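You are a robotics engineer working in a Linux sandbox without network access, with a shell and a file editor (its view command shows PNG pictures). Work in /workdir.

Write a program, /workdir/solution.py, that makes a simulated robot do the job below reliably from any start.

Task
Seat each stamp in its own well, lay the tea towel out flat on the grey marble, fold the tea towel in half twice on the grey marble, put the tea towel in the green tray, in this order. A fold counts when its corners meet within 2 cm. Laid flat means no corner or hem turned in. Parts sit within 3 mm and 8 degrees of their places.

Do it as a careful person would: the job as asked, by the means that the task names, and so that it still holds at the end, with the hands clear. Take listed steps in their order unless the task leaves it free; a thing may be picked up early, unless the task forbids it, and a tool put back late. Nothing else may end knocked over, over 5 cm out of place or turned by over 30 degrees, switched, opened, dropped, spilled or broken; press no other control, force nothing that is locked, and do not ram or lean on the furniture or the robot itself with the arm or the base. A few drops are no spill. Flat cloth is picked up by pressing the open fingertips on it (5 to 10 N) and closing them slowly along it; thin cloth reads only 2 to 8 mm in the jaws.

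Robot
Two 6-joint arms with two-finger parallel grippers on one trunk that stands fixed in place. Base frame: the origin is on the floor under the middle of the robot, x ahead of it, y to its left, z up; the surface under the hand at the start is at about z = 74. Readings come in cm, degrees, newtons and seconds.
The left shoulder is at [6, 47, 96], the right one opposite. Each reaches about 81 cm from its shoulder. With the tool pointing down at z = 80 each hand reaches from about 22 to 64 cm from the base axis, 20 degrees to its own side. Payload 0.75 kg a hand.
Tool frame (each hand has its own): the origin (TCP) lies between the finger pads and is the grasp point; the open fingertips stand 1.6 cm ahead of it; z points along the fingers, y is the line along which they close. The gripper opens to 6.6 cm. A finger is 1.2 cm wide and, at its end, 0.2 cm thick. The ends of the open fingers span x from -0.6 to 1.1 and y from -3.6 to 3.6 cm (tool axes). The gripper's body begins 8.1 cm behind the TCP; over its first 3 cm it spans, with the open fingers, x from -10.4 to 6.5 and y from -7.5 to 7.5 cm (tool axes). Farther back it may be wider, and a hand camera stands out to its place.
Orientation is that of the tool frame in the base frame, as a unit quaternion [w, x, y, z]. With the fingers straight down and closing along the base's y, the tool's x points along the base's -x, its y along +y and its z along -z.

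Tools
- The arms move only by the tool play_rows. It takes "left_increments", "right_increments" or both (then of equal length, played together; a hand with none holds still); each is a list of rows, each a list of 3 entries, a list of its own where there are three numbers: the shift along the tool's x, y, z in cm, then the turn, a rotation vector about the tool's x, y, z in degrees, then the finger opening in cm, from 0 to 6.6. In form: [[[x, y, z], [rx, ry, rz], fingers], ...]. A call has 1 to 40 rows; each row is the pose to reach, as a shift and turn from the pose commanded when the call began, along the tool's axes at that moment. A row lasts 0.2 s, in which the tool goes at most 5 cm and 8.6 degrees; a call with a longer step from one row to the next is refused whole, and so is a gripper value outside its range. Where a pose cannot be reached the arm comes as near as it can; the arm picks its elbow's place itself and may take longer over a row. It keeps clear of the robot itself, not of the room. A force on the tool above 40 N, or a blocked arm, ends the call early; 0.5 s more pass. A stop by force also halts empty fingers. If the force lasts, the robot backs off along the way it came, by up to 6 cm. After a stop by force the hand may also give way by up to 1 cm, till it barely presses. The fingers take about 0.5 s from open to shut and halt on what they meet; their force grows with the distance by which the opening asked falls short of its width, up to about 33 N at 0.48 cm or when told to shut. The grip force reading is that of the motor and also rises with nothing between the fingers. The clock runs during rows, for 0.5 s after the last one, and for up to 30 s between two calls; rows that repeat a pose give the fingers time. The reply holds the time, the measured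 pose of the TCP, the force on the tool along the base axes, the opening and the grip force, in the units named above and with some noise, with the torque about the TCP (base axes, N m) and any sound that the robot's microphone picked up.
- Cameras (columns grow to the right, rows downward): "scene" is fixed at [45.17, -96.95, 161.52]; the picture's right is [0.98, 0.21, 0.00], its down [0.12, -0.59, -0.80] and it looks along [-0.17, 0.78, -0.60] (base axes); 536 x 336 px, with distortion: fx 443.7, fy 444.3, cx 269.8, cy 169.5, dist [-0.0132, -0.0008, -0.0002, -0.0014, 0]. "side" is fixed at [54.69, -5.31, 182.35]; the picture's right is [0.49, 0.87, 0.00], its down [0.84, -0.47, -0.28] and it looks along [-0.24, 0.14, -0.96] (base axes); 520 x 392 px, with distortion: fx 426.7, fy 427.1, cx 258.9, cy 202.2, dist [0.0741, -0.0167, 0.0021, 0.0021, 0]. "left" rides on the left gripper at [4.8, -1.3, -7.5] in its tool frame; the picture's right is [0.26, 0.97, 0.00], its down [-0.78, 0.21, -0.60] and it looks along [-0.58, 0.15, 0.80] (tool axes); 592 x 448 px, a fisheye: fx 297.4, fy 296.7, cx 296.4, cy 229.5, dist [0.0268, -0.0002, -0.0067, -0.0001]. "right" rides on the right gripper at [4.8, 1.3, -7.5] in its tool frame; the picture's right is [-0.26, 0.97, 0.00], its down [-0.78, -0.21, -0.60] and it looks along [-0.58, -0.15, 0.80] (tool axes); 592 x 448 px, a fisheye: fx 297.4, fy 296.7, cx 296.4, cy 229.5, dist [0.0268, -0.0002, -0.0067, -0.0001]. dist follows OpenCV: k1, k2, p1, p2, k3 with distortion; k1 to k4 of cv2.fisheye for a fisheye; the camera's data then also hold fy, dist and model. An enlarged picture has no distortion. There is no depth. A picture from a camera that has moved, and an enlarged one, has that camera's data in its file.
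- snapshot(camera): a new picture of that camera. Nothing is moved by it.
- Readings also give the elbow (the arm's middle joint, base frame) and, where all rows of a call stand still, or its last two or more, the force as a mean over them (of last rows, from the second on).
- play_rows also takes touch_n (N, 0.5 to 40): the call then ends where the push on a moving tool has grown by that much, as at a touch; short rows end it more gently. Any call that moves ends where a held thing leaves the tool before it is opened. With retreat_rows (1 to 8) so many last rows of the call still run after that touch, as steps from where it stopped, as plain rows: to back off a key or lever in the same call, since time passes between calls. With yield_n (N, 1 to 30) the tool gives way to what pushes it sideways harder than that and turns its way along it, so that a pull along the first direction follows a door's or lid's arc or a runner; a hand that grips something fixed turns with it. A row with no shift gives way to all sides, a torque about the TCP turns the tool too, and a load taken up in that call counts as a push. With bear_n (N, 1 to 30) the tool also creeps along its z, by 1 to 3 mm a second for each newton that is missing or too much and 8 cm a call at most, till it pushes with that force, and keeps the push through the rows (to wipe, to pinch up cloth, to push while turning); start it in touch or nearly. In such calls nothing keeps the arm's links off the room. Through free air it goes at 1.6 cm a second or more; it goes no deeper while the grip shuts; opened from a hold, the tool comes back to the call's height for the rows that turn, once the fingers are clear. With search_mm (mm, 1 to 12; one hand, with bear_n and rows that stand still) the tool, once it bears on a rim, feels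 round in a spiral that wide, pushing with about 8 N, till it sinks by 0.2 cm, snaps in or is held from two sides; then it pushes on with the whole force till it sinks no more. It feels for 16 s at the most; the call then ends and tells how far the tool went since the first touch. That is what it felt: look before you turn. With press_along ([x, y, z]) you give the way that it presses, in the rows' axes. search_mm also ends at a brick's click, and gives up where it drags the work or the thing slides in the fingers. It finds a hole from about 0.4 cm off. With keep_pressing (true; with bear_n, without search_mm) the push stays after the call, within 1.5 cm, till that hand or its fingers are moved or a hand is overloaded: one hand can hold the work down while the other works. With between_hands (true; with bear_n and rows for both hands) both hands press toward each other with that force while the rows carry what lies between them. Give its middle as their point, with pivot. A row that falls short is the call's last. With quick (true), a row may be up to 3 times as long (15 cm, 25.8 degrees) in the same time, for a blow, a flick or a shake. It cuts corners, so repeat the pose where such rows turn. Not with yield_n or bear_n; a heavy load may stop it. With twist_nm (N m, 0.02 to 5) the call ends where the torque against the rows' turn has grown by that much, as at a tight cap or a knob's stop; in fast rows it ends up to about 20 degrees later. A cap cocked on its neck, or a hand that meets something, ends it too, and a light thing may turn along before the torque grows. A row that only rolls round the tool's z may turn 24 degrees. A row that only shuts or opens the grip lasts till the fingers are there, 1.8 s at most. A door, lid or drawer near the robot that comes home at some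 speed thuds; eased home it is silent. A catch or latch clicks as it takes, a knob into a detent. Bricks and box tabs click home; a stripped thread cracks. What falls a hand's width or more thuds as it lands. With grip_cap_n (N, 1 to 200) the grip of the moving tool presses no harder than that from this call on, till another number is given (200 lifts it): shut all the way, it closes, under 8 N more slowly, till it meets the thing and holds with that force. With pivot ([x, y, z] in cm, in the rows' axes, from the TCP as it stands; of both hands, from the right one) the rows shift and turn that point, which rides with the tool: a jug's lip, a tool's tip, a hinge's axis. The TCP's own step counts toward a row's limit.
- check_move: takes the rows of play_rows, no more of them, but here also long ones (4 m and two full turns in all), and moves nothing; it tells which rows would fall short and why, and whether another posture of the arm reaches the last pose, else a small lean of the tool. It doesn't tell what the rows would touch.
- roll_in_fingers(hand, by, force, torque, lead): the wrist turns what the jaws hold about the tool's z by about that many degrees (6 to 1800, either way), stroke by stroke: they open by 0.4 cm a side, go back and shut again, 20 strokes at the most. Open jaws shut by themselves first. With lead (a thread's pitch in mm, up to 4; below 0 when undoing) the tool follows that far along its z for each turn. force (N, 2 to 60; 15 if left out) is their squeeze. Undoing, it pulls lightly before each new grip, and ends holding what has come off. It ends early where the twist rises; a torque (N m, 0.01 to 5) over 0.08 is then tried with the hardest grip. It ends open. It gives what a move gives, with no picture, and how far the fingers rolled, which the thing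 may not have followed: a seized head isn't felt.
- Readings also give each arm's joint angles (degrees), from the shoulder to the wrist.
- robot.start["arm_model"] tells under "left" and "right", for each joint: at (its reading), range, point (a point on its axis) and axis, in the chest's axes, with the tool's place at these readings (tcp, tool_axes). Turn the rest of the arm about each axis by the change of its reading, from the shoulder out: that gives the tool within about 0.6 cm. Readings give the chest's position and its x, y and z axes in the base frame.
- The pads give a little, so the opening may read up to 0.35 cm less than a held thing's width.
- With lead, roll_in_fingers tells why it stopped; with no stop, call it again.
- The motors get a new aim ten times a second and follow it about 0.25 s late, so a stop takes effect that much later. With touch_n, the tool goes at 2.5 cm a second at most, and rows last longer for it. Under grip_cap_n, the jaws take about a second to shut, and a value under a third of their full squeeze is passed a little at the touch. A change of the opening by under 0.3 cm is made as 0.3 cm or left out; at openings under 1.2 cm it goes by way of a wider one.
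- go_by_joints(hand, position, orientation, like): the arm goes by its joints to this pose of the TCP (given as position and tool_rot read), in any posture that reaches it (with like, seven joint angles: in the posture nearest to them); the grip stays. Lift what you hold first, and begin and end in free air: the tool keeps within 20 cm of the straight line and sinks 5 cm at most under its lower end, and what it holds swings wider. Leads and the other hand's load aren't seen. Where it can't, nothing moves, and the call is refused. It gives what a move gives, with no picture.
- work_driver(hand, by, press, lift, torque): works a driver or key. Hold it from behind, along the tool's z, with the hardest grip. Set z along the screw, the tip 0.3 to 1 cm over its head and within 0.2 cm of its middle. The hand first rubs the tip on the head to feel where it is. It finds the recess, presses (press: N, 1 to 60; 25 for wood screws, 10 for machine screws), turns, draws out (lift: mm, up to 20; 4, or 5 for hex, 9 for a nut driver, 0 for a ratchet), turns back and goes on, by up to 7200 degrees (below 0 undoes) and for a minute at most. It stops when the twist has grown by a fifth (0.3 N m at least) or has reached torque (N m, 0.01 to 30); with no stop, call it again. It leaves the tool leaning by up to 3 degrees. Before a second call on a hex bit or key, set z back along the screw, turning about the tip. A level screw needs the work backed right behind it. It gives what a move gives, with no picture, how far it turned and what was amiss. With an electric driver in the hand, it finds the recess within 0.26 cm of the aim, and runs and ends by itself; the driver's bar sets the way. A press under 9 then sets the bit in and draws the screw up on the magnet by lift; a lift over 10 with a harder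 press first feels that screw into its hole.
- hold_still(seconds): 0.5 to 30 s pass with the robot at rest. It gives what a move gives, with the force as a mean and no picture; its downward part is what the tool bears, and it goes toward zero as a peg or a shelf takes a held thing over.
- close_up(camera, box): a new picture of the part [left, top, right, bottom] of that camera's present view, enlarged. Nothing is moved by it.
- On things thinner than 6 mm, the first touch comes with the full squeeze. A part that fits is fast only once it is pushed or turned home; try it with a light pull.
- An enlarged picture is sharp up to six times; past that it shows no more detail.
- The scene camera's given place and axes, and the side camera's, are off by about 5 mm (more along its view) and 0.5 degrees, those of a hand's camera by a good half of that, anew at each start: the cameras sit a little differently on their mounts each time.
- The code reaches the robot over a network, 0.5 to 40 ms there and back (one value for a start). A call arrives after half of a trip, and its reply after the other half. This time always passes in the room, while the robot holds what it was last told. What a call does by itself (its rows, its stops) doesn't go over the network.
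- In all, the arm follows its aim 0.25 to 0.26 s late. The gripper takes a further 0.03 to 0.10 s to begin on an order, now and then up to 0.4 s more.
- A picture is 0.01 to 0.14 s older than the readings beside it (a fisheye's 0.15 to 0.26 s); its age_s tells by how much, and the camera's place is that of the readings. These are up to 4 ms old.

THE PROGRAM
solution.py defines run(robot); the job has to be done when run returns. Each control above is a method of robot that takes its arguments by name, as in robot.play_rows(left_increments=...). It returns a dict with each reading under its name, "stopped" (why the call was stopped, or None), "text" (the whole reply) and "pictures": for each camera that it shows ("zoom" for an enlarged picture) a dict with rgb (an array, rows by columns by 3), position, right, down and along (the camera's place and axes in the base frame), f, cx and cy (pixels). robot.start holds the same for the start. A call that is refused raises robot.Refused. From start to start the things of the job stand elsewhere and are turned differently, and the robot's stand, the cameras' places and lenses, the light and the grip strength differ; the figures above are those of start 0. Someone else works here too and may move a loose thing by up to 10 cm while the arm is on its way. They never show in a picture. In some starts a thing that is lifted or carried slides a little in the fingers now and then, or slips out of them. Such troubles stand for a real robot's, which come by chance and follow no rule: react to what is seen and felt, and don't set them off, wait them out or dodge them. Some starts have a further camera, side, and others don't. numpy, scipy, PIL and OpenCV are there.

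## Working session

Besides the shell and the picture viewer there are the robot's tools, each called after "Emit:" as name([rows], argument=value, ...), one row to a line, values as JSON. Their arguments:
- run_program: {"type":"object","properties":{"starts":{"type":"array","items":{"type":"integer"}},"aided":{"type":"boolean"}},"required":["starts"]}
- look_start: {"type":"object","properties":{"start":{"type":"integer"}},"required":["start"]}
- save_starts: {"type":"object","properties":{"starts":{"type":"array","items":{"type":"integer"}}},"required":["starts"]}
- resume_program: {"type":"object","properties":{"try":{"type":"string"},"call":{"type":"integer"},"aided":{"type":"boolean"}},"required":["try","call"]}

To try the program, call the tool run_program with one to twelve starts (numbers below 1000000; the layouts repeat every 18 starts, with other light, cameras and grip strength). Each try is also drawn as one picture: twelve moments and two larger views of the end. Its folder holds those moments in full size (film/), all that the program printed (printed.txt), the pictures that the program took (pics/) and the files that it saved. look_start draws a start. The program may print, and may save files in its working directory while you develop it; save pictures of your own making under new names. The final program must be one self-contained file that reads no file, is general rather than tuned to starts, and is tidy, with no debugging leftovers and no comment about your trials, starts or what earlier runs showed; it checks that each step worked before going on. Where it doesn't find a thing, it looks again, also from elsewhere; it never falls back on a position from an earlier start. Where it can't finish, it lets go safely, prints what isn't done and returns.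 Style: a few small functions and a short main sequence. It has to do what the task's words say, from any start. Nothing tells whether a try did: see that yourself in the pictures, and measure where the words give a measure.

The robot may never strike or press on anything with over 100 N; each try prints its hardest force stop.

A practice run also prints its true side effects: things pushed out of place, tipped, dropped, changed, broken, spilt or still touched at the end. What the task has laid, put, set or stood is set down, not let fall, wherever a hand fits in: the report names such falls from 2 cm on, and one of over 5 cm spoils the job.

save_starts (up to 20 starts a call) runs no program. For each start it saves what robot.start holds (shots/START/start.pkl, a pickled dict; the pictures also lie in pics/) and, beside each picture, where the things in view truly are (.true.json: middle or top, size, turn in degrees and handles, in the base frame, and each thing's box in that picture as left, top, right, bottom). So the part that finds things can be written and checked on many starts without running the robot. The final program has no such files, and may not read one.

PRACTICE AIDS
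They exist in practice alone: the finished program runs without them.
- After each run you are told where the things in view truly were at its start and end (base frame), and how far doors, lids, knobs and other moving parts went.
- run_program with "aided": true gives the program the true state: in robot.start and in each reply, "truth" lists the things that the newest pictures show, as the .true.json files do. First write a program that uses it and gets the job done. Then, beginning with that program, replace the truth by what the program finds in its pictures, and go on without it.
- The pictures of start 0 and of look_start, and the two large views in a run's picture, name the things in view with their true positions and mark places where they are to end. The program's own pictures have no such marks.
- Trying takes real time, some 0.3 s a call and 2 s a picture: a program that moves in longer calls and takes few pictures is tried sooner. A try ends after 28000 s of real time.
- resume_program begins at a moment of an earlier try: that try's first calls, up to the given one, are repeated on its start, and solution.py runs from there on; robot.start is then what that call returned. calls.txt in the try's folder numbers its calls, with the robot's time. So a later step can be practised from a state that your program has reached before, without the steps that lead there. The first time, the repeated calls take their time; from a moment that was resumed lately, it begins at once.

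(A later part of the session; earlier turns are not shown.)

```bash
cd /workdir; python3 - <<'E'
import pickle, json, glob, numpy as np, cv2
from PIL import Image
ims=[]
for i in range(18):
    s=pickle.load(open(f'shots/{i}/start.pkl','rb'))
    print('=====',i, list(s['pictures']), s['left_position'], s['right_position'], s['chest position'], s['pictures']['scene']['position'], s['pictures']['scene']['along'], s['pictures']['scene']['rgb'].shape, s['pictures']['left']['rgb'].shape, s['pictures']['left']['f'])
    T={}
    for f in glob.glob(f'shots/{i}/pics/*.true.json'):
        for t in json.load(open(f))['things']: T[t['name']]=t
    for n,t in T.items():
        if 'towel'in n and 'tray' not in n: print('  ',n,t['centre'],t['own_corners'],t['lies_open'], t['top_z'])
        else: print('  ',n,t.get('centre',t.get('top')),t.get('size'),t.get('yaw'))
    ims.append(cv2.resize(s['pictures']['scene']['rgb'],(536,336)))
Image.fromarray(np.vstack([np.hstack(ims[r*3:r*3+3]) for r in range(3)])).save('/tmp/a.png')
Image.fromarray(np.vstack([np.hstack(ims[9+r*3:9+r*3+3]) for r in range(3)])).save('/tmp/b.png')
E
```

```text
===== 0 ['scene', 'right', 'left', 'side'] [32.2, 14.77, 102.36] [27.24, -9.94, 106.77] [-0.02, 0.0, 95.99] [ 45.17 -96.95 161.52] [-0.1655  0.7835 -0.5989] (336, 536, 3) (448, 592, 3) 297.4
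   round biscuit stamp [28.8, -30.0, 77.2] [3.5, 3.5, 4.4] -2.0
   square biscuit stamp [34.5, -14.3, 77.2] [3.1, 3.1, 4.4] -65.0
   six-sided biscuit stamp [33.1, -20.7, 77.2] [3.9, 3.4, 4.4] -178.0
   oval biscuit stamp [40.5, -20.7, 77.2] [2.7, 4.3, 4.4] -116.0
   three-sided biscuit stamp [35.0, -29.0, 77.2] [4.3, 3.8, 4.4] -125.0
   diamond biscuit stamp [27.0, -23.3, 77.2] [5.2, 3.4, 4.4] 98.0
   oblong biscuit stamp [41.7, -14.4, 77.2] [4.2, 2.4, 4.4] 112.0
   tea towel [40.2, 24.0, 75.6] [[40.7, 9.8, 74.1], [46.1, 22.7, 74.1], [33.3, 34.6, 74.1], [37.0, 27.4, 76.8]] 0.24 79.0
   grey marble [41.0, 15.0, 74.0] [50.0, 38.0] -90.0
   towel tray [39.8, 46.5, 74.4] [19.1, 25.6] -97.0
   drying board [40.5, -21.5, 74.5] [22.0, 33.0, 1.0] -90.0
   stamp holder [50.8, -21.5, 75.8] [20.8, 11.6, 1.7] -90.0
   skinning box front clip [37.0, -35.1, 74.6] None None
   green tray [39.8, 46.5, 75.1] [20.5, 27.0, 2.2] -97.0
===== 1 ['scene', 'right', 'left', 'side'] [33.7, 24.85, 108.15] [35.02, -5.38, 100.07] [-0.01, -0.0, 96.02] [ 74.42  95.53 138.79] [-0.4254 -0.6869 -0.5892] (336, 536, 3) (448, 592, 3) 297.4
   round biscuit stamp [28.3, -16.9, 77.2] [3.5, 3.5, 4.4] 33.0
   square biscuit stamp [36.5, -2.5, 77.2] [3.1, 3.1, 4.4] -56.0
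   six-sided biscuit stamp [35.4, -11.0, 77.2] [3.9, 3.4, 4.4] 71.0
   oval biscuit stamp [40.9, -20.3, 77.2] [2.7, 4.3, 4.4] -6.0
   three-sided biscuit stamp [35.0, -19.0, 77.2] [4.3, 3.8, 4.4] -125.0
   diamond biscuit stamp [27.3, -4.8, 77.2] [5.2, 3.4, 4.4] 128.0
   oblong biscuit stamp [40.7, -11.5, 77.2] [4.2, 2.4, 4.4] -80.0
   tea towel [39.9, 30.8, 75.8] [[41.3, 16.2, 74.1], [45.8, 30.3, 74.1], [33.0, 41.7, 74.1], [35.0, 32.3, 75.6]] 0.21 81.6
   grey marble [41.0, 25.0, 74.0] [50.0, 38.0] -90.0
   towel tray [39.2, 56.6, 74.4] [19.1, 25.6] -83.0
   drying board [40.5, -11.5, 74.5] [22.0, 33.0, 1.0] -90.0
   stamp holder [50.8, -11.5, 75.8] [20.8, 11.6, 1.7] -90.0
   skinning box front clip [37.0, -25.1, 74.6] None None
   skinning box lid [37.0, -32.5, 75.7] [17.9, 11.9, 3.4] -180.0
   skinning box right clip [26.7, -32.5, 74.6] None None
   skinning box left clip [47.3, -32.5, 74.6] None None
===== 2 ['scene', 'right', 'left', 'side'] [41.14, 38.48, 108.86] [34.91, -5.54, 96.18] [0.01, -0.0, 95.99] [ 63.67 -44.24 158.35] [-0.3997  0.5289 -0.7487] (336, 536, 3) (448, 592, 3) 297.4
   round biscuit stamp [28.0, -18.7, 77.2] [3.5, 3.5, 4.4] -90.0
   square biscuit stamp [40.8, -17.9, 77.2] [3.1, 3.1, 4.4] -83.0
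   six-sided biscuit stamp [29.8, -11.9, 77.2] [3.9, 3.4, 4.4] -71.0
   oval biscuit stamp [35.8, -2.7, 77.2] [2.7, 4.3, 4.4] -148.0
   three-sided biscuit stamp [35.0, -19.1, 77.2] [4.3, 3.8, 4.4] -125.0
   diamond biscuit stamp [28.0, -4.3, 77.2] [5.2, 3.4, 4.4] -120.0
   oblong biscuit stamp [41.3, -6.9, 77.2] [4.2, 2.4, 4.4] -108.0
   tea towel [37.9, 28.4, 75.8] [[39.0, 15.1, 74.1], [43.9, 29.3, 74.1], [32.1, 39.6, 74.1], [32.9, 31.1, 76.6]] 0.2 79.9
   grey marble [41.0, 25.0, 74.0] [50.0, 38.0] -90.0
   towel tray [39.6, 56.6, 74.4] [19.1, 25.6] -78.0
   drying board [40.5, -11.5, 74.5] [22.0, 33.0, 1.0] -90.0
   stamp holder [50.8, -11.5, 75.8] [20.8, 11.6, 1.7] -90.0
   skinning box front clip [37.0, -25.1, 74.6] None None
   skinning box lid [37.0, -32.5, 75.7] [17.9, 11.9, 3.4] -180.0
   skinning box right clip [26.7, -32.5, 74.6] None None
   green tray [39.6, 56.6, 75.1] [20.5, 27.0, 2.2] -78.0
===== 3 ['scene', 'right', 'left', 'side'] [33.38, 11.85, 101.56] [37.47, -18.64, 100.36] [0.01, 0.0, 95.97] [ 71.19  53.72 165.34] [-0.4513 -0.3817 -0.8066] (336, 536, 3) (448, 592, 3) 297.4
   round biscuit stamp [28.0, -28.7, 77.2] [3.5, 3.5, 4.4] -90.0
   square biscuit stamp [34.3, -12.0, 77.2] [3.1, 3.1, 4.4] 57.0
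   six-sided biscuit stamp [28.0, -21.5, 77.2] [3.9, 3.4, 4.4] -75.0
   oval biscuit stamp [34.5, -21.5, 77.2] [2.7, 4.3, 4.4] -40.0
   three-sided biscuit stamp [40.1, -30.8, 77.2] [4.3, 3.8, 4.4] -94.0
   diamond biscuit stamp [28.0, -14.3, 77.2] [5.2, 3.4, 4.4] -120.0
   oblong biscuit stamp [39.5, -20.4, 77.2] [4.2, 2.4, 4.4] -88.0
   tea towel [39.1, 15.1, 76.0] [[41.6, 1.1, 74.1], [45.0, 14.7, 74.1], [32.0, 25.9, 74.1], [31.2, 15.6, 74.1]] 0.21 82.6
   grey marble [41.0, 15.0, 74.0] [50.0, 38.0] -90.0
   towel tray [39.0, 49.5, 74.4] [19.1, 25.6] -90.0
   drying board [40.5, -21.5, 74.5] [22.0, 33.0, 1.0] -90.0
   stamp holder [50.8, -21.5, 75.8] [20.8, 11.6, 1.7] -90.0
   skinning box front clip [37.0, -35.1, 74.6] None None
   skinning box lid [37.0, -42.5, 75.7] [17.9, 11.9, 3.4] -180.0
   skinning box left clip [47.3, -42.5, 74.6] None None
   skinning box right clip [26.7, -42.5, 74.6] None None
===== 4 ['scene', 'right', 'left', 'side'] [33.4, 11.91, 101.37] [33.56, -11.25, 103.56] [-0.0, -0.0, 96.01] [ 56.68 -87.26 169.64] [-0.2709  0.7009 -0.6598] (336, 536, 3) (448, 592, 3) 297.4
   round biscuit stamp [29.1, -30.1, 77.2] [3.5, 3.5, 4.4] -31.0
   square biscuit stamp [36.2, -15.6, 77.2] [3.1, 3.1, 4.4] 69.0
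   six-sided biscuit stamp [28.0, -21.5, 77.2] [3.9, 3.4, 4.4] -75.0
   oval biscuit stamp [34.5, -21.5, 77.2] [2.7, 4.3, 4.4] -40.0
   three-sided biscuit stamp [38.6, -27.3, 77.2] [4.3, 3.8, 4.4] 175.0
   diamond biscuit stamp [27.8, -11.7, 77.2] [5.2, 3.4, 4.4] 104.0
   oblong biscuit stamp [40.7, -21.5, 77.2] [4.2, 2.4, 4.4] -80.0
   tea towel [38.8, 14.7, 75.9] [[41.0, 0.6, 74.1], [44.5, 13.3, 74.1], [32.8, 25.9, 74.1], [35.9, 16.9, 77.2]] 0.21 80.1
   grey marble [41.0, 15.0, 74.0] [50.0, 38.0] -90.0
   towel tray [39.6, 49.3, 74.4] [19.1, 25.6] -90.0
   drying board [40.5, -21.5, 74.5] [22.0, 33.0, 1.0] -90.0
   stamp holder [50.8, -21.5, 75.8] [20.8, 11.6, 1.7] -90.0
   skinning box front clip [37.0, -35.1, 74.6] None None
   skinning box lid [37.0, -42.5, 75.7] [17.9, 11.9, 3.4] -180.0
   skinning box right clip [26.7, -42.5, 74.6] None None
   skinning box left clip [47.3, -42.5, 74.6] None None
===== 5 ['scene', 'right', 'left', 'side'] [36.99, 19.48, 101.88] [33.86, -10.34, 100.61] [0.0, -0.02, 95.99] [ 48.27 -55.17 153.17] [-0.2897  0.5938 -0.7506] (336, 536, 3) (448, 592, 3) 297.4
   round biscuit stamp [28.0, -28.7, 77.2] [3.5, 3.5, 4.4] -90.0
   square biscuit stamp [37.0, -12.3, 77.2] [3.1, 3.1, 4.4] -32.0
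   six-sided biscuit stamp [28.0, -21.5, 77.2] [3.9, 3.4, 4.4] -75.0
   oval biscuit stamp [34.5, -21.5, 77.2] [2.7, 4.3, 4.4] -40.0
   three-sided biscuit stamp [35.0, -29.0, 77.2] [4.3, 3.8, 4.4] -125.0
   diamond biscuit stamp [28.3, -11.5, 77.2] [5.2, 3.4, 4.4] 63.0
   oblong biscuit stamp [40.7, -21.5, 77.2] [4.2, 2.4, 4.4] -80.0
   tea towel [40.1, 14.5, 75.9] [[42.6, 0.1, 74.1], [46.3, 14.8, 74.1], [33.3, 25.6, 74.1], [31.4, 11.6, 74.2]] 0.23 82.4
   grey marble [41.0, 15.0, 74.0] [50.0, 38.0] -90.0
   towel tray [40.1, 47.7, 74.4] [19.1, 25.6] -83.0
   drying board [40.5, -21.5, 74.5] [22.0, 33.0, 1.0] -90.0
   stamp holder [50.8, -21.5, 75.8] [20.8, 11.6, 1.7] -90.0
   skinning box front clip [37.0, -35.1, 74.6] None None
   green tray [40.1, 47.7, 75.1] [20.5, 27.0, 2.2] -83.0
   skinning box lid [37.0, -42.5, 75.7] [17.9, 11.9, 3.4] -180.0
   skinning box right clip [26.7, -42.5, 74.6] None None
===== 6 ['scene', 'right', 'left', 'side'] [31.31, 16.53, 105.25] [27.77, -8.37, 106.85] [0.0, -0.01, 95.99] [ 75.65  52.19 167.  ] [-0.475  -0.3674 -0.7996] (336, 536, 3) (448, 592, 3) 297.4
   round biscuit stamp [28.4, -30.8, 77.2] [3.5, 3.5, 4.4] -160.0
   square biscuit stamp [34.5, -14.3, 77.2] [3.1, 3.1, 4.4] -65.0
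   six-sided biscuit stamp [28.5, -24.8, 77.2] [3.9, 3.4, 4.4] 102.0
   oval biscuit stamp [40.2, -13.2, 77.2] [2.7, 4.3, 4.4] 96.0
   three-sided biscuit stamp [35.0, -29.1, 77.2] [4.3, 3.8, 4.4] -125.0
   diamond biscuit stamp [28.0, -14.3, 77.2] [5.2, 3.4, 4.4] -120.0
   oblong biscuit stamp [35.4, -20.5, 77.2] [4.2, 2.4, 4.4] -69.0
   tea towel [42.5, 19.7, 75.9] [[41.1, 5.9, 74.1], [47.6, 18.4, 74.1], [37.0, 32.1, 74.1], [38.9, 23.2, 76.8]] 0.22 79.7
   grey marble [41.0, 15.0, 74.0] [50.0, 38.0] -90.0
   towel tray [39.9, 48.6, 74.4] [19.1, 25.6] -92.0
   drying board [40.5, -21.5, 74.5] [22.0, 33.0, 1.0] -90.0
   stamp holder [50.8, -21.5, 75.8] [20.8, 11.6, 1.7] -90.0
   skinning box front clip [37.0, -35.1, 74.6] None None
===== 7 ['scene', 'right', 'left', 'side'] [38.21, 16.95, 99.29] [26.98, -10.73, 107.66] [-0.01, -0.01, 96.0] [ 72.51 -27.42 165.93] [-0.4339  0.2902 -0.853 ] (336, 536, 3) (448, 592, 3) 297.4
   round biscuit stamp [28.0, -28.7, 77.2] [3.5, 3.5, 4.4] -90.0
   square biscuit stamp [34.5, -14.3, 77.2] [3.1, 3.1, 4.4] -65.0
   six-sided biscuit stamp [41.8, -15.2, 77.2] [3.9, 3.4, 4.4] -96.0
   oval biscuit stamp [32.7, -20.8, 77.2] [2.7, 4.3, 4.4] 84.0
   three-sided biscuit stamp [35.0, -29.1, 77.2] [4.3, 3.8, 4.4] -125.0
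   diamond biscuit stamp [28.0, -14.3, 77.2] [5.2, 3.4, 4.4] -120.0
   oblong biscuit stamp [41.0, -28.0, 77.2] [4.2, 2.4, 4.4] 81.0
   tea towel [42.4, 16.1, 76.2] [[42.5, 2.0, 74.1], [48.3, 15.3, 74.1], [36.4, 26.2, 74.1], [38.7, 16.0, 78.1]] 0.2 81.0
   grey marble [41.0, 15.0, 74.0] [50.0, 38.0] -90.0
   towel tray [40.4, 47.6, 74.4] [19.1, 25.6] -89.0
   drying board [40.5, -21.5, 74.5] [22.0, 33.0, 1.0] -90.0
   green tray [40.4, 47.6, 75.1] [20.5, 27.0, 2.2] -89.0
   stamp holder [50.8, -21.5, 75.8] [20.8, 11.6, 1.7] -90.0
   skinning box front clip [37.0, -35.1, 74.6] None None
===== 8 ['scene', 'right', 'left', 'side'] [34.62, 7.39, 96.17] [48.23, -33.98, 98.5] [0.0, 0.0, 96.0] [ 59.5   49.16 162.98] [-0.3536 -0.4566 -0.8164] (336, 536, 3) (448, 592, 3) 297.4
   round biscuit stamp [28.0, -38.7, 77.2] [3.5, 3.5, 4.4] -90.0
   square biscuit stamp [34.5, -24.3, 77.2] [3.1, 3.1, 4.4] -65.0
   six-sided biscuit stamp [28.0, -31.5, 77.2] [3.9, 3.4, 4.4] -75.0
   oval biscuit stamp [34.5, -31.5, 77.2] [2.7, 4.3, 4.4] -40.0
   three-sided biscuit stamp [35.0, -39.1, 77.2] [4.3, 3.8, 4.4] -125.0
   diamond biscuit stamp [28.0, -24.3, 77.2] [5.2, 3.4, 4.4] -120.0
   oblong biscuit stamp [40.7, -27.4, 77.2] [4.2, 2.4, 4.4] 66.0
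   tea towel [36.1, 6.6, 76.0] [[38.2, -7.8, 74.1], [41.7, 5.4, 74.1], [28.4, 16.1, 74.1], [32.7, 9.0, 77.0]] 0.21 80.0
   grey marble [41.0, 5.0, 74.0] [50.0, 38.0] -90.0
   towel tray [40.8, 36.4, 74.4] [19.1, 25.6] -88.0
   stamp holder [50.8, -31.5, 75.8] [20.8, 11.6, 1.7] -90.0
   drying board [40.5, -31.5, 74.5] [22.0, 33.0, 1.0] -90.0
   skinning box front clip [37.0, -45.1, 74.6] None None
   skinning box left clip [47.3, -52.5, 74.6] None None
   skinning box lid [37.0, -52.5, 75.7] [17.9, 11.9, 3.4] -180.0
   skinning box back clip [37.0, -59.9, 74.6] None None
===== 9 ['scene', 'right', 'left', 'side'] [32.62, 13.88, 104.76] [32.96, -13.04, 100.4] [0.0, 0.01, 96.01] [ 70.79  71.55 155.28] [-0.4145 -0.522  -0.7454] (336, 536, 3) (448, 592, 3) 297.4
   round biscuit stamp [28.0, -28.7, 77.2] [3.5, 3.5, 4.4] -90.0
   square biscuit stamp [40.1, -12.8, 77.2] [3.1, 3.1, 4.4] -52.0
   six-sided biscuit stamp [28.0, -21.5, 77.2] [3.9, 3.4, 4.4] -75.0
   oval biscuit stamp [34.5, -21.5, 77.2] [2.7, 4.3, 4.4] -40.0
   three-sided biscuit stamp [35.0, -29.1, 77.2] [4.3, 3.8, 4.4] -125.0
   diamond biscuit stamp [28.0, -14.3, 77.2] [5.2, 3.4, 4.4] -120.0
   oblong biscuit stamp [40.7, -21.5, 77.2] [4.2, 2.4, 4.4] -80.0
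   tea towel [37.7, 21.2, 75.9] [[38.7, 8.0, 74.1], [43.0, 22.6, 74.1], [29.7, 32.1, 74.1], [35.6, 23.5, 77.4]] 0.2 79.5
   grey marble [41.0, 15.0, 74.0] [50.0, 38.0] -90.0
   towel tray [39.4, 48.3, 74.4] [19.1, 25.6] -84.0
   drying board [40.5, -21.5, 74.5] [22.0, 33.0, 1.0] -90.0
   stamp holder [50.8, -21.5, 75.8] [20.8, 11.6, 1.7] -90.0
   skinning box front clip [37.0, -35.1, 74.6] None None
   skinning box lid [37.0, -42.5, 75.7] [17.9, 11.9, 3.4] -180.0
   skinning box right clip [26.7, -42.5, 74.6] None None
   skinning box left clip [47.3, -42.5, 74.6] None None
===== 10 ['scene', 'right', 'left', 'side'] [27.07, 10.43, 108.06] [32.69, -13.63, 100.34] [-0.02, -0.0, 96.01] [ 36.8   94.22 141.48] [-0.068  -0.7711 -0.6331] (336, 536, 3) (448, 592, 3) 297.4
   round biscuit stamp [28.0, -28.7, 77.2] [3.5, 3.5, 4.4] -90.0
   square biscuit stamp [34.5, -14.3, 77.2] [3.1, 3.1, 4.4] -65.0
   six-sided biscuit stamp [27.8, -22.8, 77.2] [3.9, 3.4, 4.4] -129.0
   oval biscuit stamp [34.5, -21.5, 77.2] [2.7, 4.3, 4.4] -40.0
   three-sided biscuit stamp [35.0, -29.1, 77.2] [4.3, 3.8, 4.4] -125.0
   diamond biscuit stamp [28.0, -14.3, 77.2] [5.2, 3.4, 4.4] -120.0
   oblong biscuit stamp [40.7, -21.5, 77.2] [4.2, 2.4, 4.4] -80.0
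   tea towel [36.2, 18.1, 75.9] [[38.4, 4.9, 74.1], [42.3, 17.3, 74.1], [29.1, 28.1, 74.1], [32.6, 19.4, 77.5]] 0.21 79.9
   grey marble [41.0, 15.0, 74.0] [50.0, 38.0] -90.0
   towel tray [41.4, 49.3, 74.4] [19.1, 25.6] -91.0
   drying board [40.5, -21.5, 74.5] [22.0, 33.0, 1.0] -90.0
   stamp holder [50.8, -21.5, 75.8] [20.8, 11.6, 1.7] -90.0
   skinning box front clip [37.0, -35.1, 74.6] None None
   skinning box lid [37.0, -42.5, 75.7] [17.9, 11.9, 3.4] -180.0
   skinning box right clip [26.7, -42.5, 74.6] None None
   skinning box left clip [47.3, -42.5, 74.6] None None
===== 11 ['scene', 'right', 'left', 'side'] [40.6, 24.18, 100.8] [38.02, -17.33, 100.03] [-0.01, -0.01, 96.01] [-29.35 -38.03 144.62] [ 0.6323  0.4727 -0.6138] (336, 536, 3) (448, 592, 3) 297.4
   round biscuit stamp [27.8, -30.9, 77.2] [3.5, 3.5, 4.4] 30.0
   square biscuit stamp [35.4, -16.0, 77.2] [3.1, 3.1, 4.4] -8.0
   six-sided biscuit stamp [28.0, -21.5, 77.2] [3.9, 3.4, 4.4] -75.0
   oval biscuit stamp [33.9, -26.2, 77.2] [2.7, 4.3, 4.4] -84.0
   three-sided biscuit stamp [40.7, -30.3, 77.2] [4.3, 3.8, 4.4] 64.0
   diamond biscuit stamp [29.0, -14.8, 77.2] [5.2, 3.4, 4.4] 111.0
   oblong biscuit stamp [41.6, -20.2, 77.2] [4.2, 2.4, 4.4] -113.0
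   tea towel [36.1, 17.8, 76.0] [[37.5, 4.4, 74.1], [41.8, 17.6, 74.1], [28.6, 26.4, 74.1], [32.1, 16.2, 77.8]] 0.2 81.1
   grey marble [41.0, 15.0, 74.0] [50.0, 38.0] -90.0
   towel tray [40.5, 49.0, 74.4] [19.1, 25.6] -88.0
   drying board [40.5, -21.5, 74.5] [22.0, 33.0, 1.0] -90.0
   stamp holder [50.8, -21.5, 75.8] [20.8, 11.6, 1.7] -90.0
   skinning box front clip [37.0, -35.1, 74.6] None None
   skinning box lid [37.0, -42.5, 75.7] [17.9, 11.9, 3.4] -180.0
   green tray [40.5, 49.0, 75.1] [20.5, 27.0, 2.2] -88.0
   skinning box left clip [47.3, -42.5, 74.6] None None
===== 12 ['scene', 'right', 'left', 'side'] [32.24, 14.68, 102.1] [33.51, -11.43, 103.56] [0.0, 0.0, 96.01] [ 76.9   81.8  135.35] [-0.5047 -0.6696 -0.5449] (336, 536, 3) (448, 592, 3) 297.4
   round biscuit stamp [27.1, -26.4, 77.2] [3.5, 3.5, 4.4] -32.0
   square biscuit stamp [41.4, -15.5, 77.2] [3.1, 3.1, 4.4] -179.0
   six-sided biscuit stamp [41.4, -28.4, 77.2] [3.9, 3.4, 4.4] -1.0
   oval biscuit stamp [34.5, -21.5, 77.2] [2.7, 4.3, 4.4] -40.0
   three-sided biscuit stamp [33.3, -29.0, 77.2] [4.3, 3.8, 4.4] -171.0
   diamond biscuit stamp [28.0, -14.3, 77.2] [5.2, 3.4, 4.4] -120.0
   oblong biscuit stamp [40.7, -21.5, 77.2] [4.2, 2.4, 4.4] -80.0
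   tea towel [40.5, 22.2, 75.9] [[41.2, 8.1, 74.1], [46.8, 20.7, 74.1], [35.6, 32.8, 74.1], [34.4, 24.4, 75.4]] 0.21 81.5
   grey marble [41.0, 15.0, 74.0] [50.0, 38.0] -90.0
   towel tray [40.1, 47.8, 74.4] [19.1, 25.6] -93.0
   drying board [40.5, -21.5, 74.5] [22.0, 33.0, 1.0] -90.0
   stamp holder [50.8, -21.5, 75.8] [20.8, 11.6, 1.7] -90.0
   skinning box front clip [37.0, -35.1, 74.6] None None
   skinning box lid [37.0, -42.5, 75.7] [17.9, 11.9, 3.4] -180.0
   skinning box right clip [26.7, -42.5, 74.6] None None
   green tray [40.1, 47.8, 75.1] [20.5, 27.0, 2.2] -93.0
===== 13 ['scene', 'right', 'left', 'side'] [36.19, 20.91, 102.1] [27.63, -8.56, 107.37] [-0.02, 0.01, 96.0] [ 64.48  84.59 144.89] [-0.3636 -0.6801 -0.6366] (336, 536, 3) (448, 592, 3) 297.4
   round biscuit stamp [28.0, -28.7, 77.2] [3.5, 3.5, 4.4] -90.0
   square biscuit stamp [34.5, -14.3, 77.2] [3.1, 3.1, 4.4] -65.0
   six-sided biscuit stamp [40.4, -13.6, 77.2] [3.9, 3.4, 4.4] 109.0
   oval biscuit stamp [34.5, -21.5, 77.2] [2.7, 4.3, 4.4] -40.0
   three-sided biscuit stamp [35.0, -29.1, 77.2] [4.3, 3.8, 4.4] -125.0
   diamond biscuit stamp [28.0, -14.3, 77.2] [5.2, 3.4, 4.4] -120.0
   oblong biscuit stamp [40.7, -21.5, 77.2] [4.2, 2.4, 4.4] -80.0
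   tea towel [41.3, 16.9, 75.7] [[40.6, 2.8, 74.1], [47.1, 16.2, 74.1], [35.8, 28.5, 74.1], [44.8, 20.7, 77.6]] 0.21 79.0
   grey marble [41.0, 15.0, 74.0] [50.0, 38.0] -90.0
   towel tray [40.9, 48.0, 74.4] [19.1, 25.6] -95.0
   drying board [40.5, -21.5, 74.5] [22.0, 33.0, 1.0] -90.0
   green tray [40.9, 48.0, 75.1] [20.5, 27.0, 2.2] -95.0
   stamp holder [50.8, -21.5, 75.8] [20.8, 11.6, 1.7] -90.0
   skinning box front clip [37.0, -35.1, 74.6] None None
===== 14 ['scene', 'right', 'left', 'side'] [35.07, 22.71, 103.49] [33.46, -11.54, 100.02] [0.01, -0.0, 95.99] [ 76.56  83.78 139.64] [-0.4714 -0.657  -0.5883] (336, 536, 3) (448, 592, 3) 297.4
   round biscuit stamp [28.0, -28.7, 77.2] [3.5, 3.5, 4.4] -90.0
   square biscuit stamp [41.3, -13.2, 77.2] [3.1, 3.1, 4.4] -43.0
   six-sided biscuit stamp [28.0, -21.5, 77.2] [3.9, 3.4, 4.4] -75.0
   oval biscuit stamp [34.5, -21.5, 77.2] [2.7, 4.3, 4.4] -40.0
   three-sided biscuit stamp [35.1, -13.3, 77.2] [4.3, 3.8, 4.4] -162.0
   diamond biscuit stamp [28.0, -14.3, 77.2] [5.2, 3.4, 4.4] -120.0
   oblong biscuit stamp [39.8, -29.8, 77.2] [4.2, 2.4, 4.4] 3.0
   tea towel [42.9, 23.4, 75.9] [[41.9, 9.3, 74.1], [48.7, 23.0, 74.1], [36.9, 34.3, 74.1], [35.0, 26.7, 74.5]] 0.2 81.6
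   grey marble [41.0, 15.0, 74.0] [50.0, 38.0] -90.0
   towel tray [41.1, 48.9, 74.4] [19.1, 25.6] -87.0
   drying board [40.5, -21.5, 74.5] [22.0, 33.0, 1.0] -90.0
   stamp holder [50.8, -21.5, 75.8] [20.8, 11.6, 1.7] -90.0
   skinning box front clip [37.0, -35.1, 74.6] None None
   green tray [41.1, 48.9, 75.1] [20.5, 27.0, 2.2] -87.0
   skinning box lid [37.0, -42.5, 75.7] [17.9, 11.9, 3.4] -180.0
   skinning box right clip [26.7, -42.5, 74.6] None None
===== 15 ['scene', 'right', 'left', 'side'] [36.97, 19.6, 102.3] [33.35, -11.79, 101.75] [-0.01, -0.01, 96.0] [ 54.96 -39.01 162.71] [-0.3161  0.4349 -0.8432] (336, 536, 3) (448, 592, 3) 297.4
   round biscuit stamp [27.6, -25.4, 77.2] [3.5, 3.5, 4.4] 52.0
   square biscuit stamp [41.7, -29.4, 77.2] [3.1, 3.1, 4.4] -114.0
   six-sided biscuit stamp [36.5, -12.8, 77.2] [3.9, 3.4, 4.4] -109.0
   oval biscuit stamp [34.5, -21.5, 77.2] [2.7, 4.3, 4.4] -40.0
   three-sided biscuit stamp [35.0, -29.1, 77.2] [4.3, 3.8, 4.4] -125.0
   diamond biscuit stamp [29.6, -15.7, 77.2] [5.2, 3.4, 4.4] 6.0
   oblong biscuit stamp [41.7, -17.1, 77.2] [4.2, 2.4, 4.4] 80.0
   tea towel [38.7, 14.9, 76.0] [[40.0, 1.8, 74.1], [44.3, 13.2, 74.1], [32.3, 27.4, 74.1], [35.4, 17.8, 77.2]] 0.2 80.0
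   grey marble [41.0, 15.0, 74.0] [50.0, 38.0] -90.0
   towel tray [40.6, 48.8, 74.4] [19.1, 25.6] -93.0
   drying board [40.5, -21.5, 74.5] [22.0, 33.0, 1.0] -90.0
   stamp holder [50.8, -21.5, 75.8] [20.8, 11.6, 1.7] -90.0
   skinning box front clip [37.0, -35.1, 74.6] None None
   green tray [40.6, 48.8, 75.1] [20.5, 27.0, 2.2] -93.0
   skinning box lid [37.0, -42.5, 75.7] [17.9, 11.9, 3.4] -180.0
   skinning box right clip [26.7, -42.5, 74.6] None None
===== 16 ['scene', 'right', 'left', 'side'] [32.33, 14.36, 99.49] [32.63, -13.73, 99.61] [-0.02, -0.0, 96.01] [ 70.38  77.77 147.2 ] [-0.3924 -0.5787 -0.7149] (336, 536, 3) (448, 592, 3) 297.4
   round biscuit stamp [28.0, -28.7, 77.2] [3.5, 3.5, 4.4] -90.0
   square biscuit stamp [34.3, -13.0, 77.2] [3.1, 3.1, 4.4] 147.0
   six-sided biscuit stamp [28.0, -21.5, 77.2] [3.9, 3.4, 4.4] -75.0
   oval biscuit stamp [39.7, -21.9, 77.2] [2.7, 4.3, 4.4] -86.0
   three-sided biscuit stamp [35.0, -29.1, 77.2] [4.3, 3.8, 4.4] -125.0
   diamond biscuit stamp [28.0, -14.3, 77.2] [5.2, 3.4, 4.4] -120.0
   oblong biscuit stamp [41.3, -15.2, 77.2] [4.2, 2.4, 4.4] -5.0
   tea towel [41.9, 20.6, 75.9] [[42.8, 7.1, 74.1], [48.3, 19.0, 74.1], [36.8, 33.2, 74.1], [36.0, 21.5, 76.1]] 0.21 81.7
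   grey marble [41.0, 15.0, 74.0] [50.0, 38.0] -90.0
   towel tray [41.1, 46.8, 74.4] [19.1, 25.6] -93.0
   drying board [40.5, -21.5, 74.5] [22.0, 33.0, 1.0] -90.0
   stamp holder [50.8, -21.5, 75.8] [20.8, 11.6, 1.7] -90.0
   skinning box front clip [37.0, -35.1, 74.6] None None
   skinning box lid [37.0, -42.5, 75.7] [17.9, 11.9, 3.4] -180.0
   skinning box right clip [26.7, -42.5, 74.6] None None
   skinning box left clip [47.3, -42.5, 74.6] None None
===== 17 ['scene', 'right', 'left', 'side'] [37.15, 19.22, 98.61] [28.32, -6.32, 107.18] [0.01, 0.0, 95.99] [ 52.13 -58.77 150.2 ] [-0.3288  0.6137 -0.7178] (336, 536, 3) (448, 592, 3) 297.4
   round biscuit stamp [28.0, -28.7, 77.2] [3.5, 3.5, 4.4] -90.0
   square biscuit stamp [35.9, -11.6, 77.2] [3.1, 3.1, 4.4] -72.0
   six-sided biscuit stamp [32.0, -20.7, 77.2] [3.9, 3.4, 4.4] -94.0
   oval biscuit stamp [41.4, -28.2, 77.2] [2.7, 4.3, 4.4] 171.0
   three-sided biscuit stamp [35.0, -29.1, 77.2] [4.3, 3.8, 4.4] -125.0
   diamond biscuit stamp [28.0, -14.3, 77.2] [5.2, 3.4, 4.4] -120.0
   oblong biscuit stamp [38.9, -22.0, 77.2] [4.2, 2.4, 4.4] 153.0
   tea towel [34.9, 23.1, 75.9] [[37.4, 9.1, 74.1], [41.1, 23.6, 74.2], [27.9, 33.9, 74.1], [30.0, 25.8, 76.5]] 0.21 80.6
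   grey marble [41.0, 15.0, 74.0] [50.0, 38.0] -90.0
   towel tray [39.2, 48.5, 74.4] [19.1, 25.6] -94.0
   green tray [39.2, 48.5, 75.1] [20.5, 27.0, 2.2] -94.0
   drying board [40.5, -21.5, 74.5] [22.0, 33.0, 1.0] -90.0
   stamp holder [50.8, -21.5, 75.8] [20.8, 11.6, 1.7] -90.0
   skinning box front clip [37.0, -35.1, 74.6] None None
```

View /tmp/a.png

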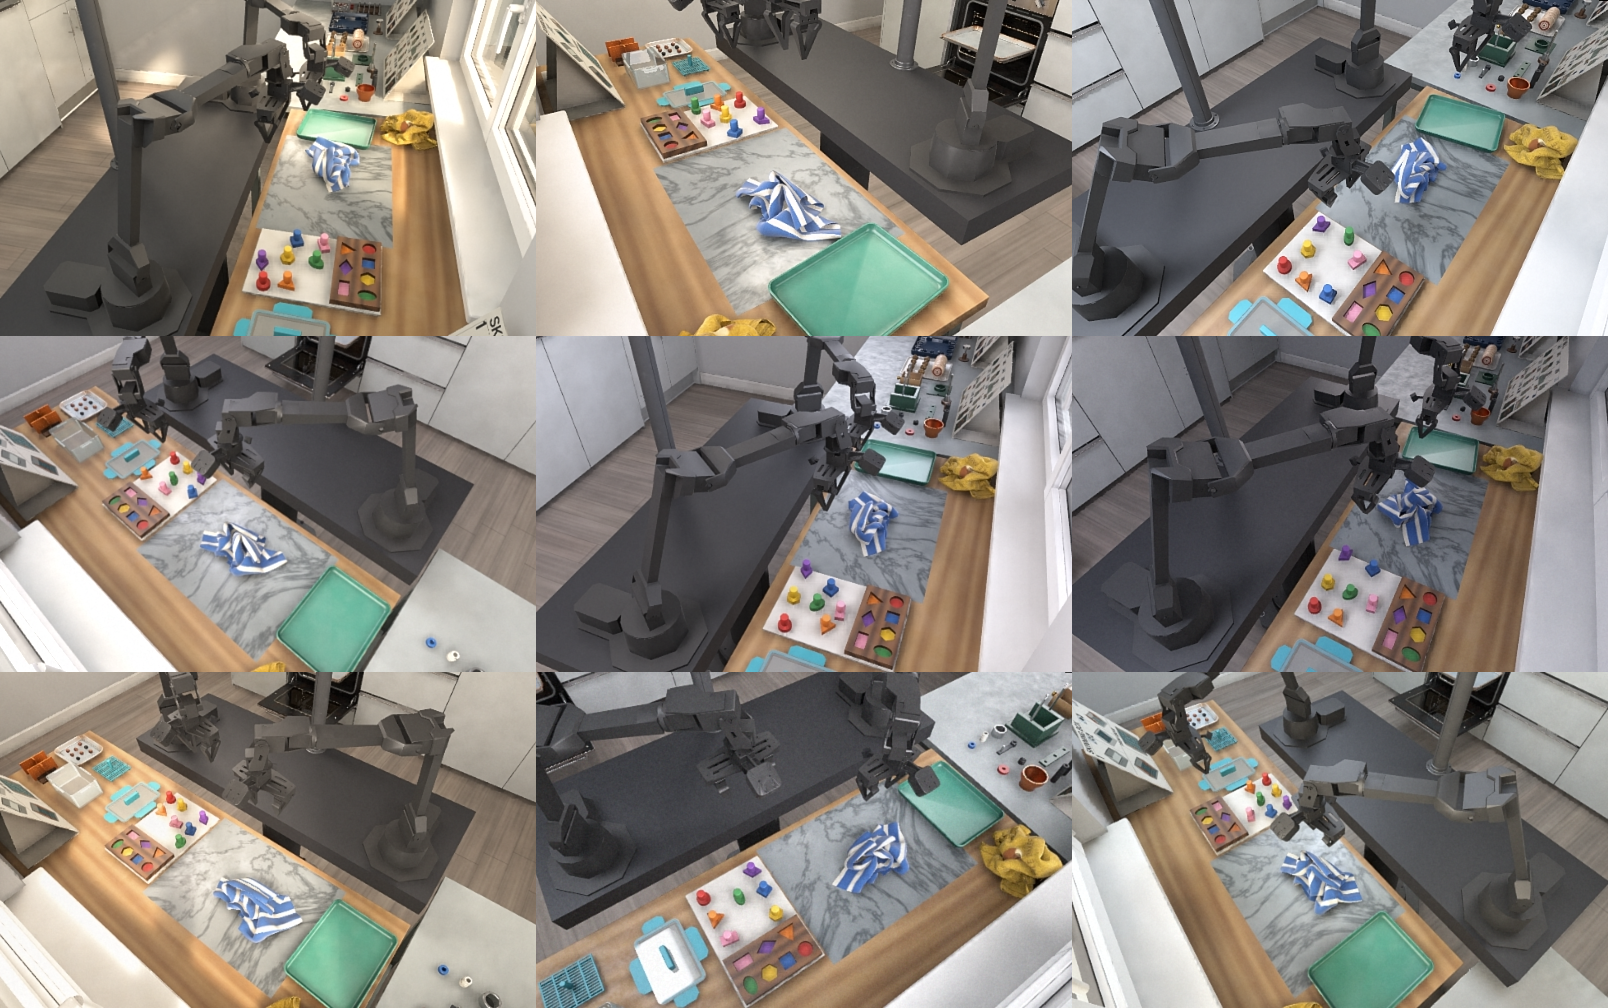

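View /tmp/b.png

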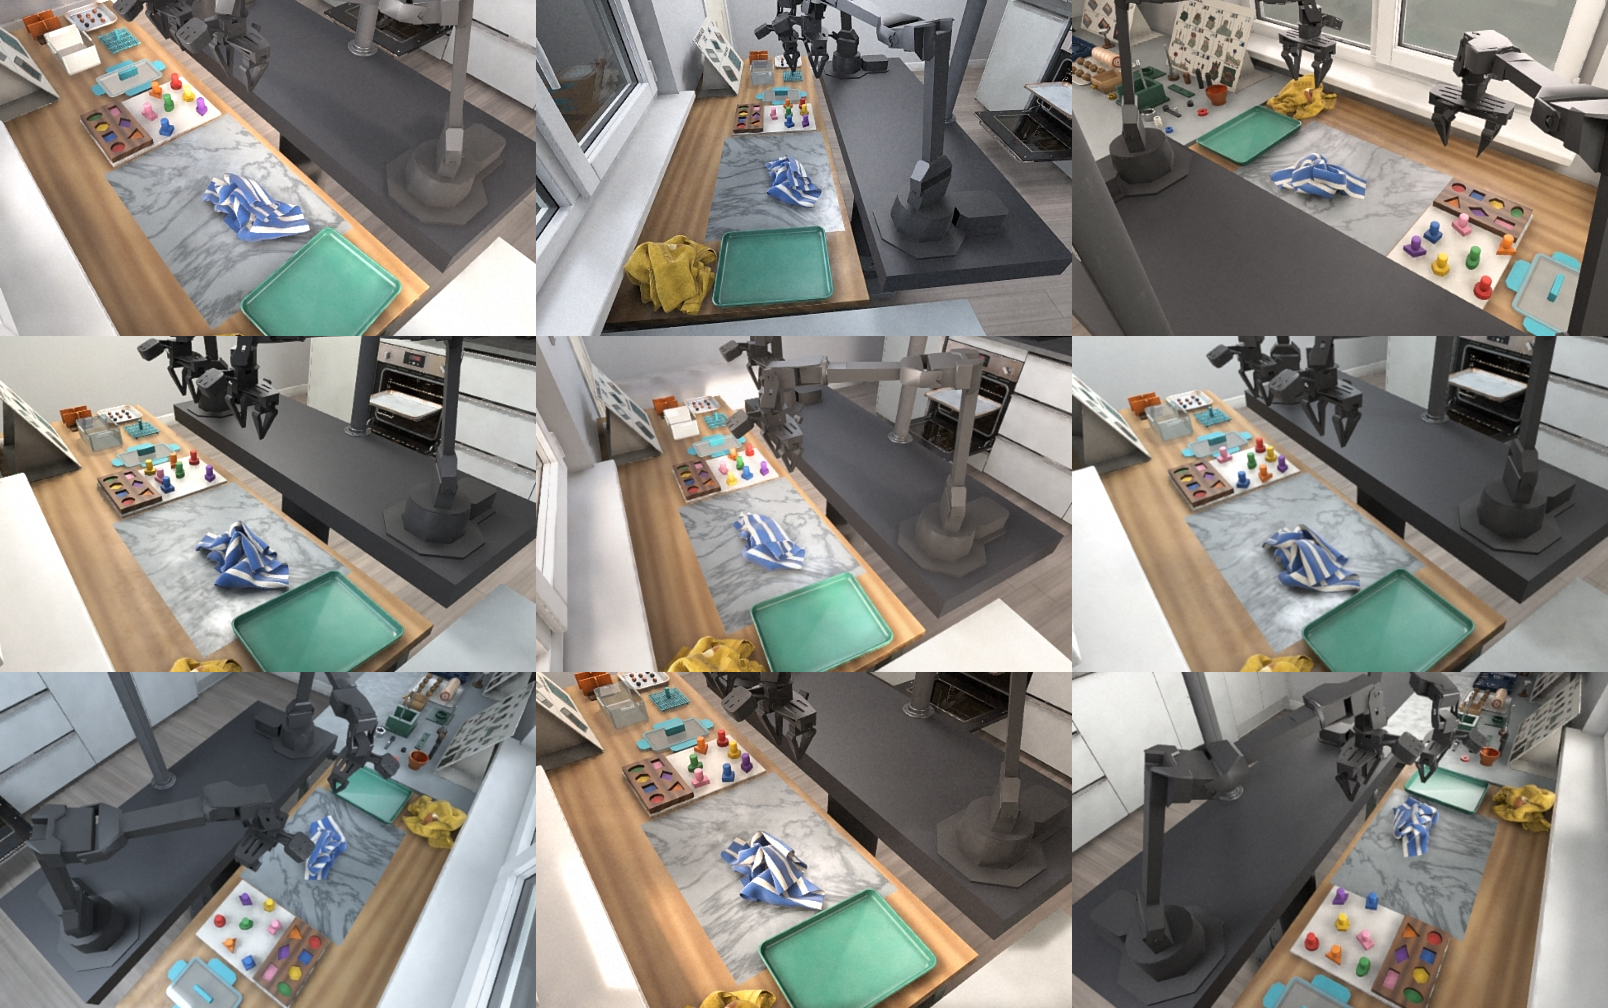

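```bash
cd /workdir; python3 - <<'E'
import pickle, json, glob, numpy as np, cv2
from PIL import Image
ims=[];ims2=[]
for i in range(18):
    s=pickle.load(open(f'shots/{i}/start.pkl','rb'))
    p=s['pictures']['side']
    print(i,p['position'],p['along'],p['f'],p['rgb'].shape, s['pictures']['scene']['f'])
    ims.append(s['pictures']['right']['rgb']); ims2.append(s['pictures']['left']['rgb'])
Image.fromarray(np.vstack([np.hstack([ims[i] for i in (1,2,4)]),np.hstack([ims2[i] for i in (1,3,4)])])).save('/tmp/a.png')
E
```

```text
0 [ 54.69  -5.31 182.35] [-0.2437  0.1372 -0.9601] 426.7 (392, 520, 3) 443.7
1 [ 67.23  29.   181.77] [-0.3879 -0.1002 -0.9162] 460.8 (392, 520, 3) 442.9
2 [ -1.26  11.07 184.68] [ 0.2693  0.0299 -0.9626] 473.5 (392, 520, 3) 371.9
3 [ -1.82   4.55 214.66] [ 0.1992  0.0223 -0.9797] 533.8 (392, 520, 3) 330.5
4 [ 59.35   9.66 217.39] [-0.2133  0.0018 -0.977 ] 533.8 (392, 520, 3) 443.7
5 [  9.67  34.1  179.62] [ 0.1636 -0.2419 -0.9564] 364.3 (392, 520, 3) 320.0
6 [ 56.07 -29.74 212.69] [-0.1897  0.2995 -0.9351] 493.7 (392, 520, 3) 339.6
7 [ 40.65   7.21 219.92] [-0.0915  0.0177 -0.9956] 533.8 (392, 520, 3) 373.8
8 [ -3.32  -8.72 173.  ] [ 0.3362  0.0465 -0.9406] 431.3 (392, 520, 3) 328.6
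9 [ 37.92  35.   218.6 ] [-0.0575 -0.19   -0.9801] 443.5 (392, 520, 3) 428.3
10 [ 41.27 -19.25 216.68] [-0.1339  0.2006 -0.9705] 488.1 (392, 520, 3) 313.1
11 [ 17.72  25.34 184.22] [ 0.0777 -0.1691 -0.9825] 338.8 (392, 520, 3) 414.1
12 [ 59.72   0.46 214.82] [-0.2107  0.059  -0.9758] 533.8 (392, 520, 3) 396.1
13 [ 59.84  22.9  181.28] [-0.2546 -0.1032 -0.9615] 441.9 (392, 520, 3) 344.5
14 [ -0.86   0.88 180.03] [ 0.2628  0.0799 -0.9615] 431.0 (392, 520, 3) 414.7
15 [-11.06  17.23 210.35] [ 0.3326 -0.0635 -0.9409] 533.8 (392, 520, 3) 296.4
16 [ 60.53  -4.29 178.75] [-0.3068  0.1018 -0.9463] 395.8 (392, 520, 3) 443.7
17 [ 41.72  48.48 179.29] [-0.1392 -0.3555 -0.9243] 333.9 (392, 520, 3) 328.9
```

View /tmp/a.png

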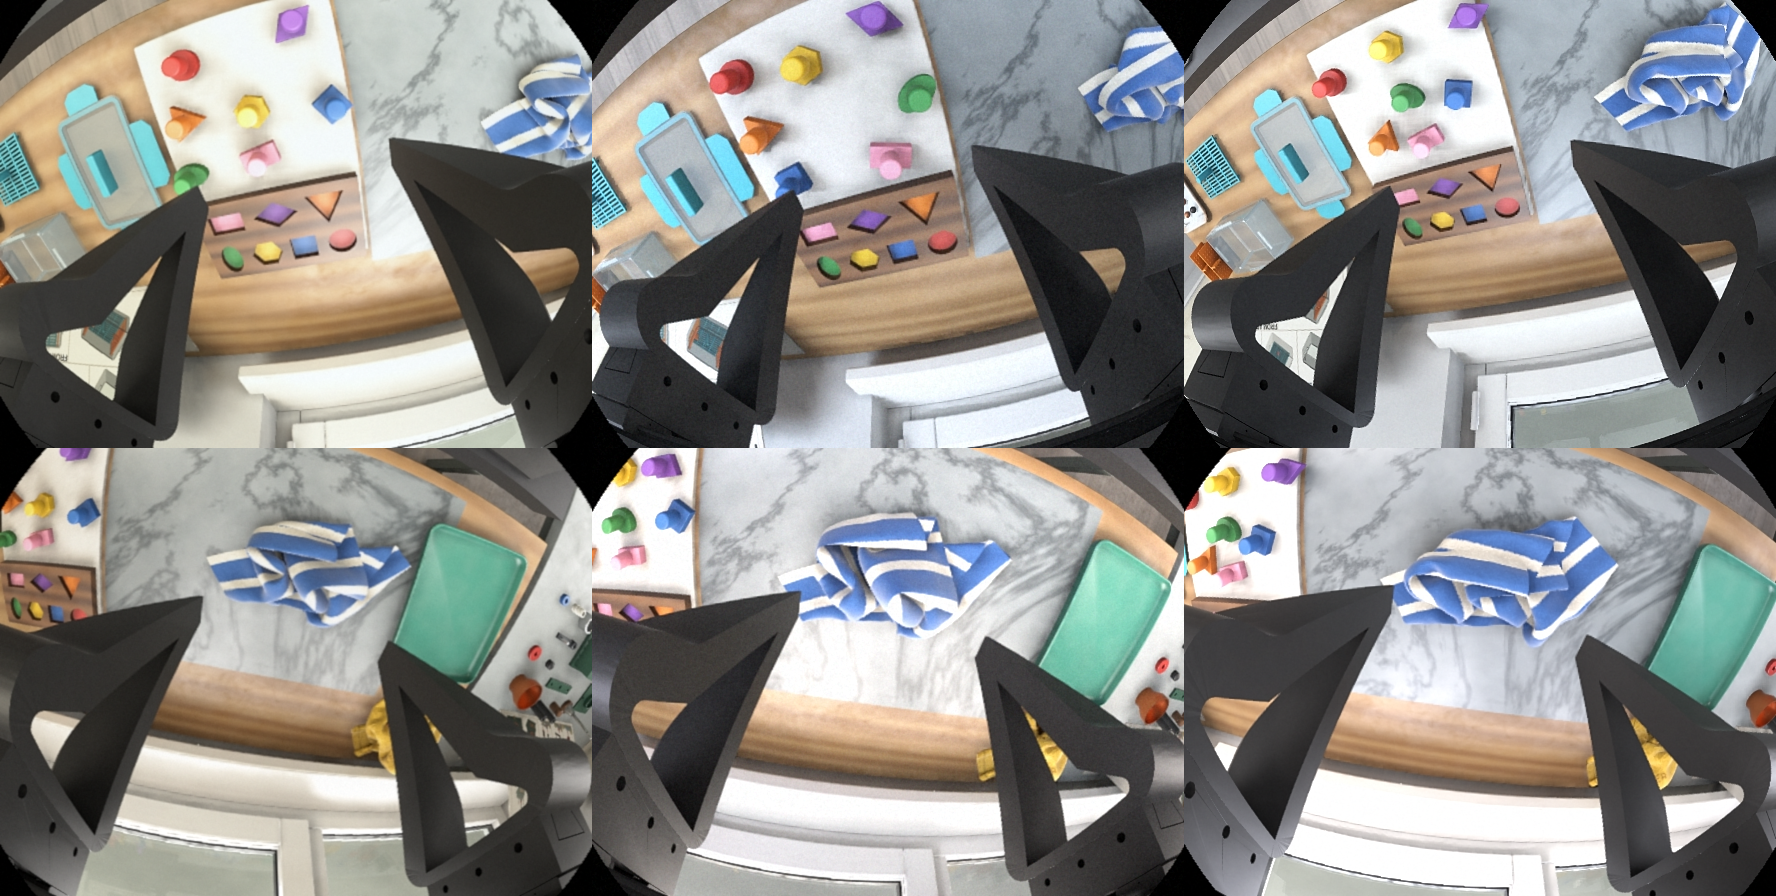

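```bash
cd /workdir; cat > solution.py <<'E'
import numpy as np, time, os, sys, pickle
from scipy.spatial.transform import Rotation as Rot

def pose(r,h):
    q=r[h+'_tool_rot']
    return np.array(r[h+'_position'],float), Rot.from_quat([q[1],q[2],q[3],q[0]])
DOWN=Rot.from_matrix(np.diag([-1.,1,-1]))
def move(robot,r,h,p,R,g=6.6,**k):
    p0,R0=pose(r,h)
    d=R0.inv().apply(np.array(p)-p0); w=np.degrees((R0.inv()*R).as_rotvec())
    n=int(max(np.linalg.norm(d)/3,np.linalg.norm(w)/7,1))+1
    rows=[[list(d*(i+1)/n),list(w*(i+1)/n),g] for i in range(n)]
    t=time.time()
    r=robot.play_rows(**{h+'_increments':rows},**k)
    print('move',h,p,'->',r[h+'_position'],'%.1fs'%(time.time()-t),r['stopped'],list(r.get('pictures',{})))
    return r
def run(robot):
    print(os.getcwd(), sys.version, os.listdir('.'), [a for a in dir(robot) if a[0]!='_'])
    r=robot.start
    print(r['truth'])
    r=move(robot,r,'right',[36,-21,88],DOWN)
    print(r['text']); print(r.keys())
    t=time.time();s=robot.snapshot(camera='right');print(time.time()-t,s['text'],s.keys())
    t=time.time();s=robot.close_up(camera='right',box=[200,60,400,210]);print(time.time()-t,s['text'],{k:(v if k!='rgb' else v.shape) for k,v in s['pictures']['zoom'].items()})
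    r=move(robot,r,'right',[52,-21,88],DOWN)
    s=robot.snapshot(camera='right')
    s=robot.close_up(camera='right',box=[120,0,470,260])
    r=move(robot,r,'right',[50,-21,95],Rot.from_euler('y',35,degrees=True)*DOWN)
    s=robot.snapshot(camera='right')
    r=move(robot,r,'right',[30,-21,84],Rot.from_euler('y',-25,degrees=True)*DOWN)
    s=robot.snapshot(camera='right')
    s=robot.close_up(camera='scene',box=[240,220,390,320]);print({k:(v if k!='rgb' else v.shape) for k,v in s['pictures']['zoom'].items()})
    s=robot.close_up(camera='scene',box=[280,120,380,210])
    print(robot.check_move(right_increments=[[[-30,40,0],[0,0,0],6.6]])['text'])
    print(robot.hold_still(seconds=1)['text'])
E
```

```text
(no output)
```

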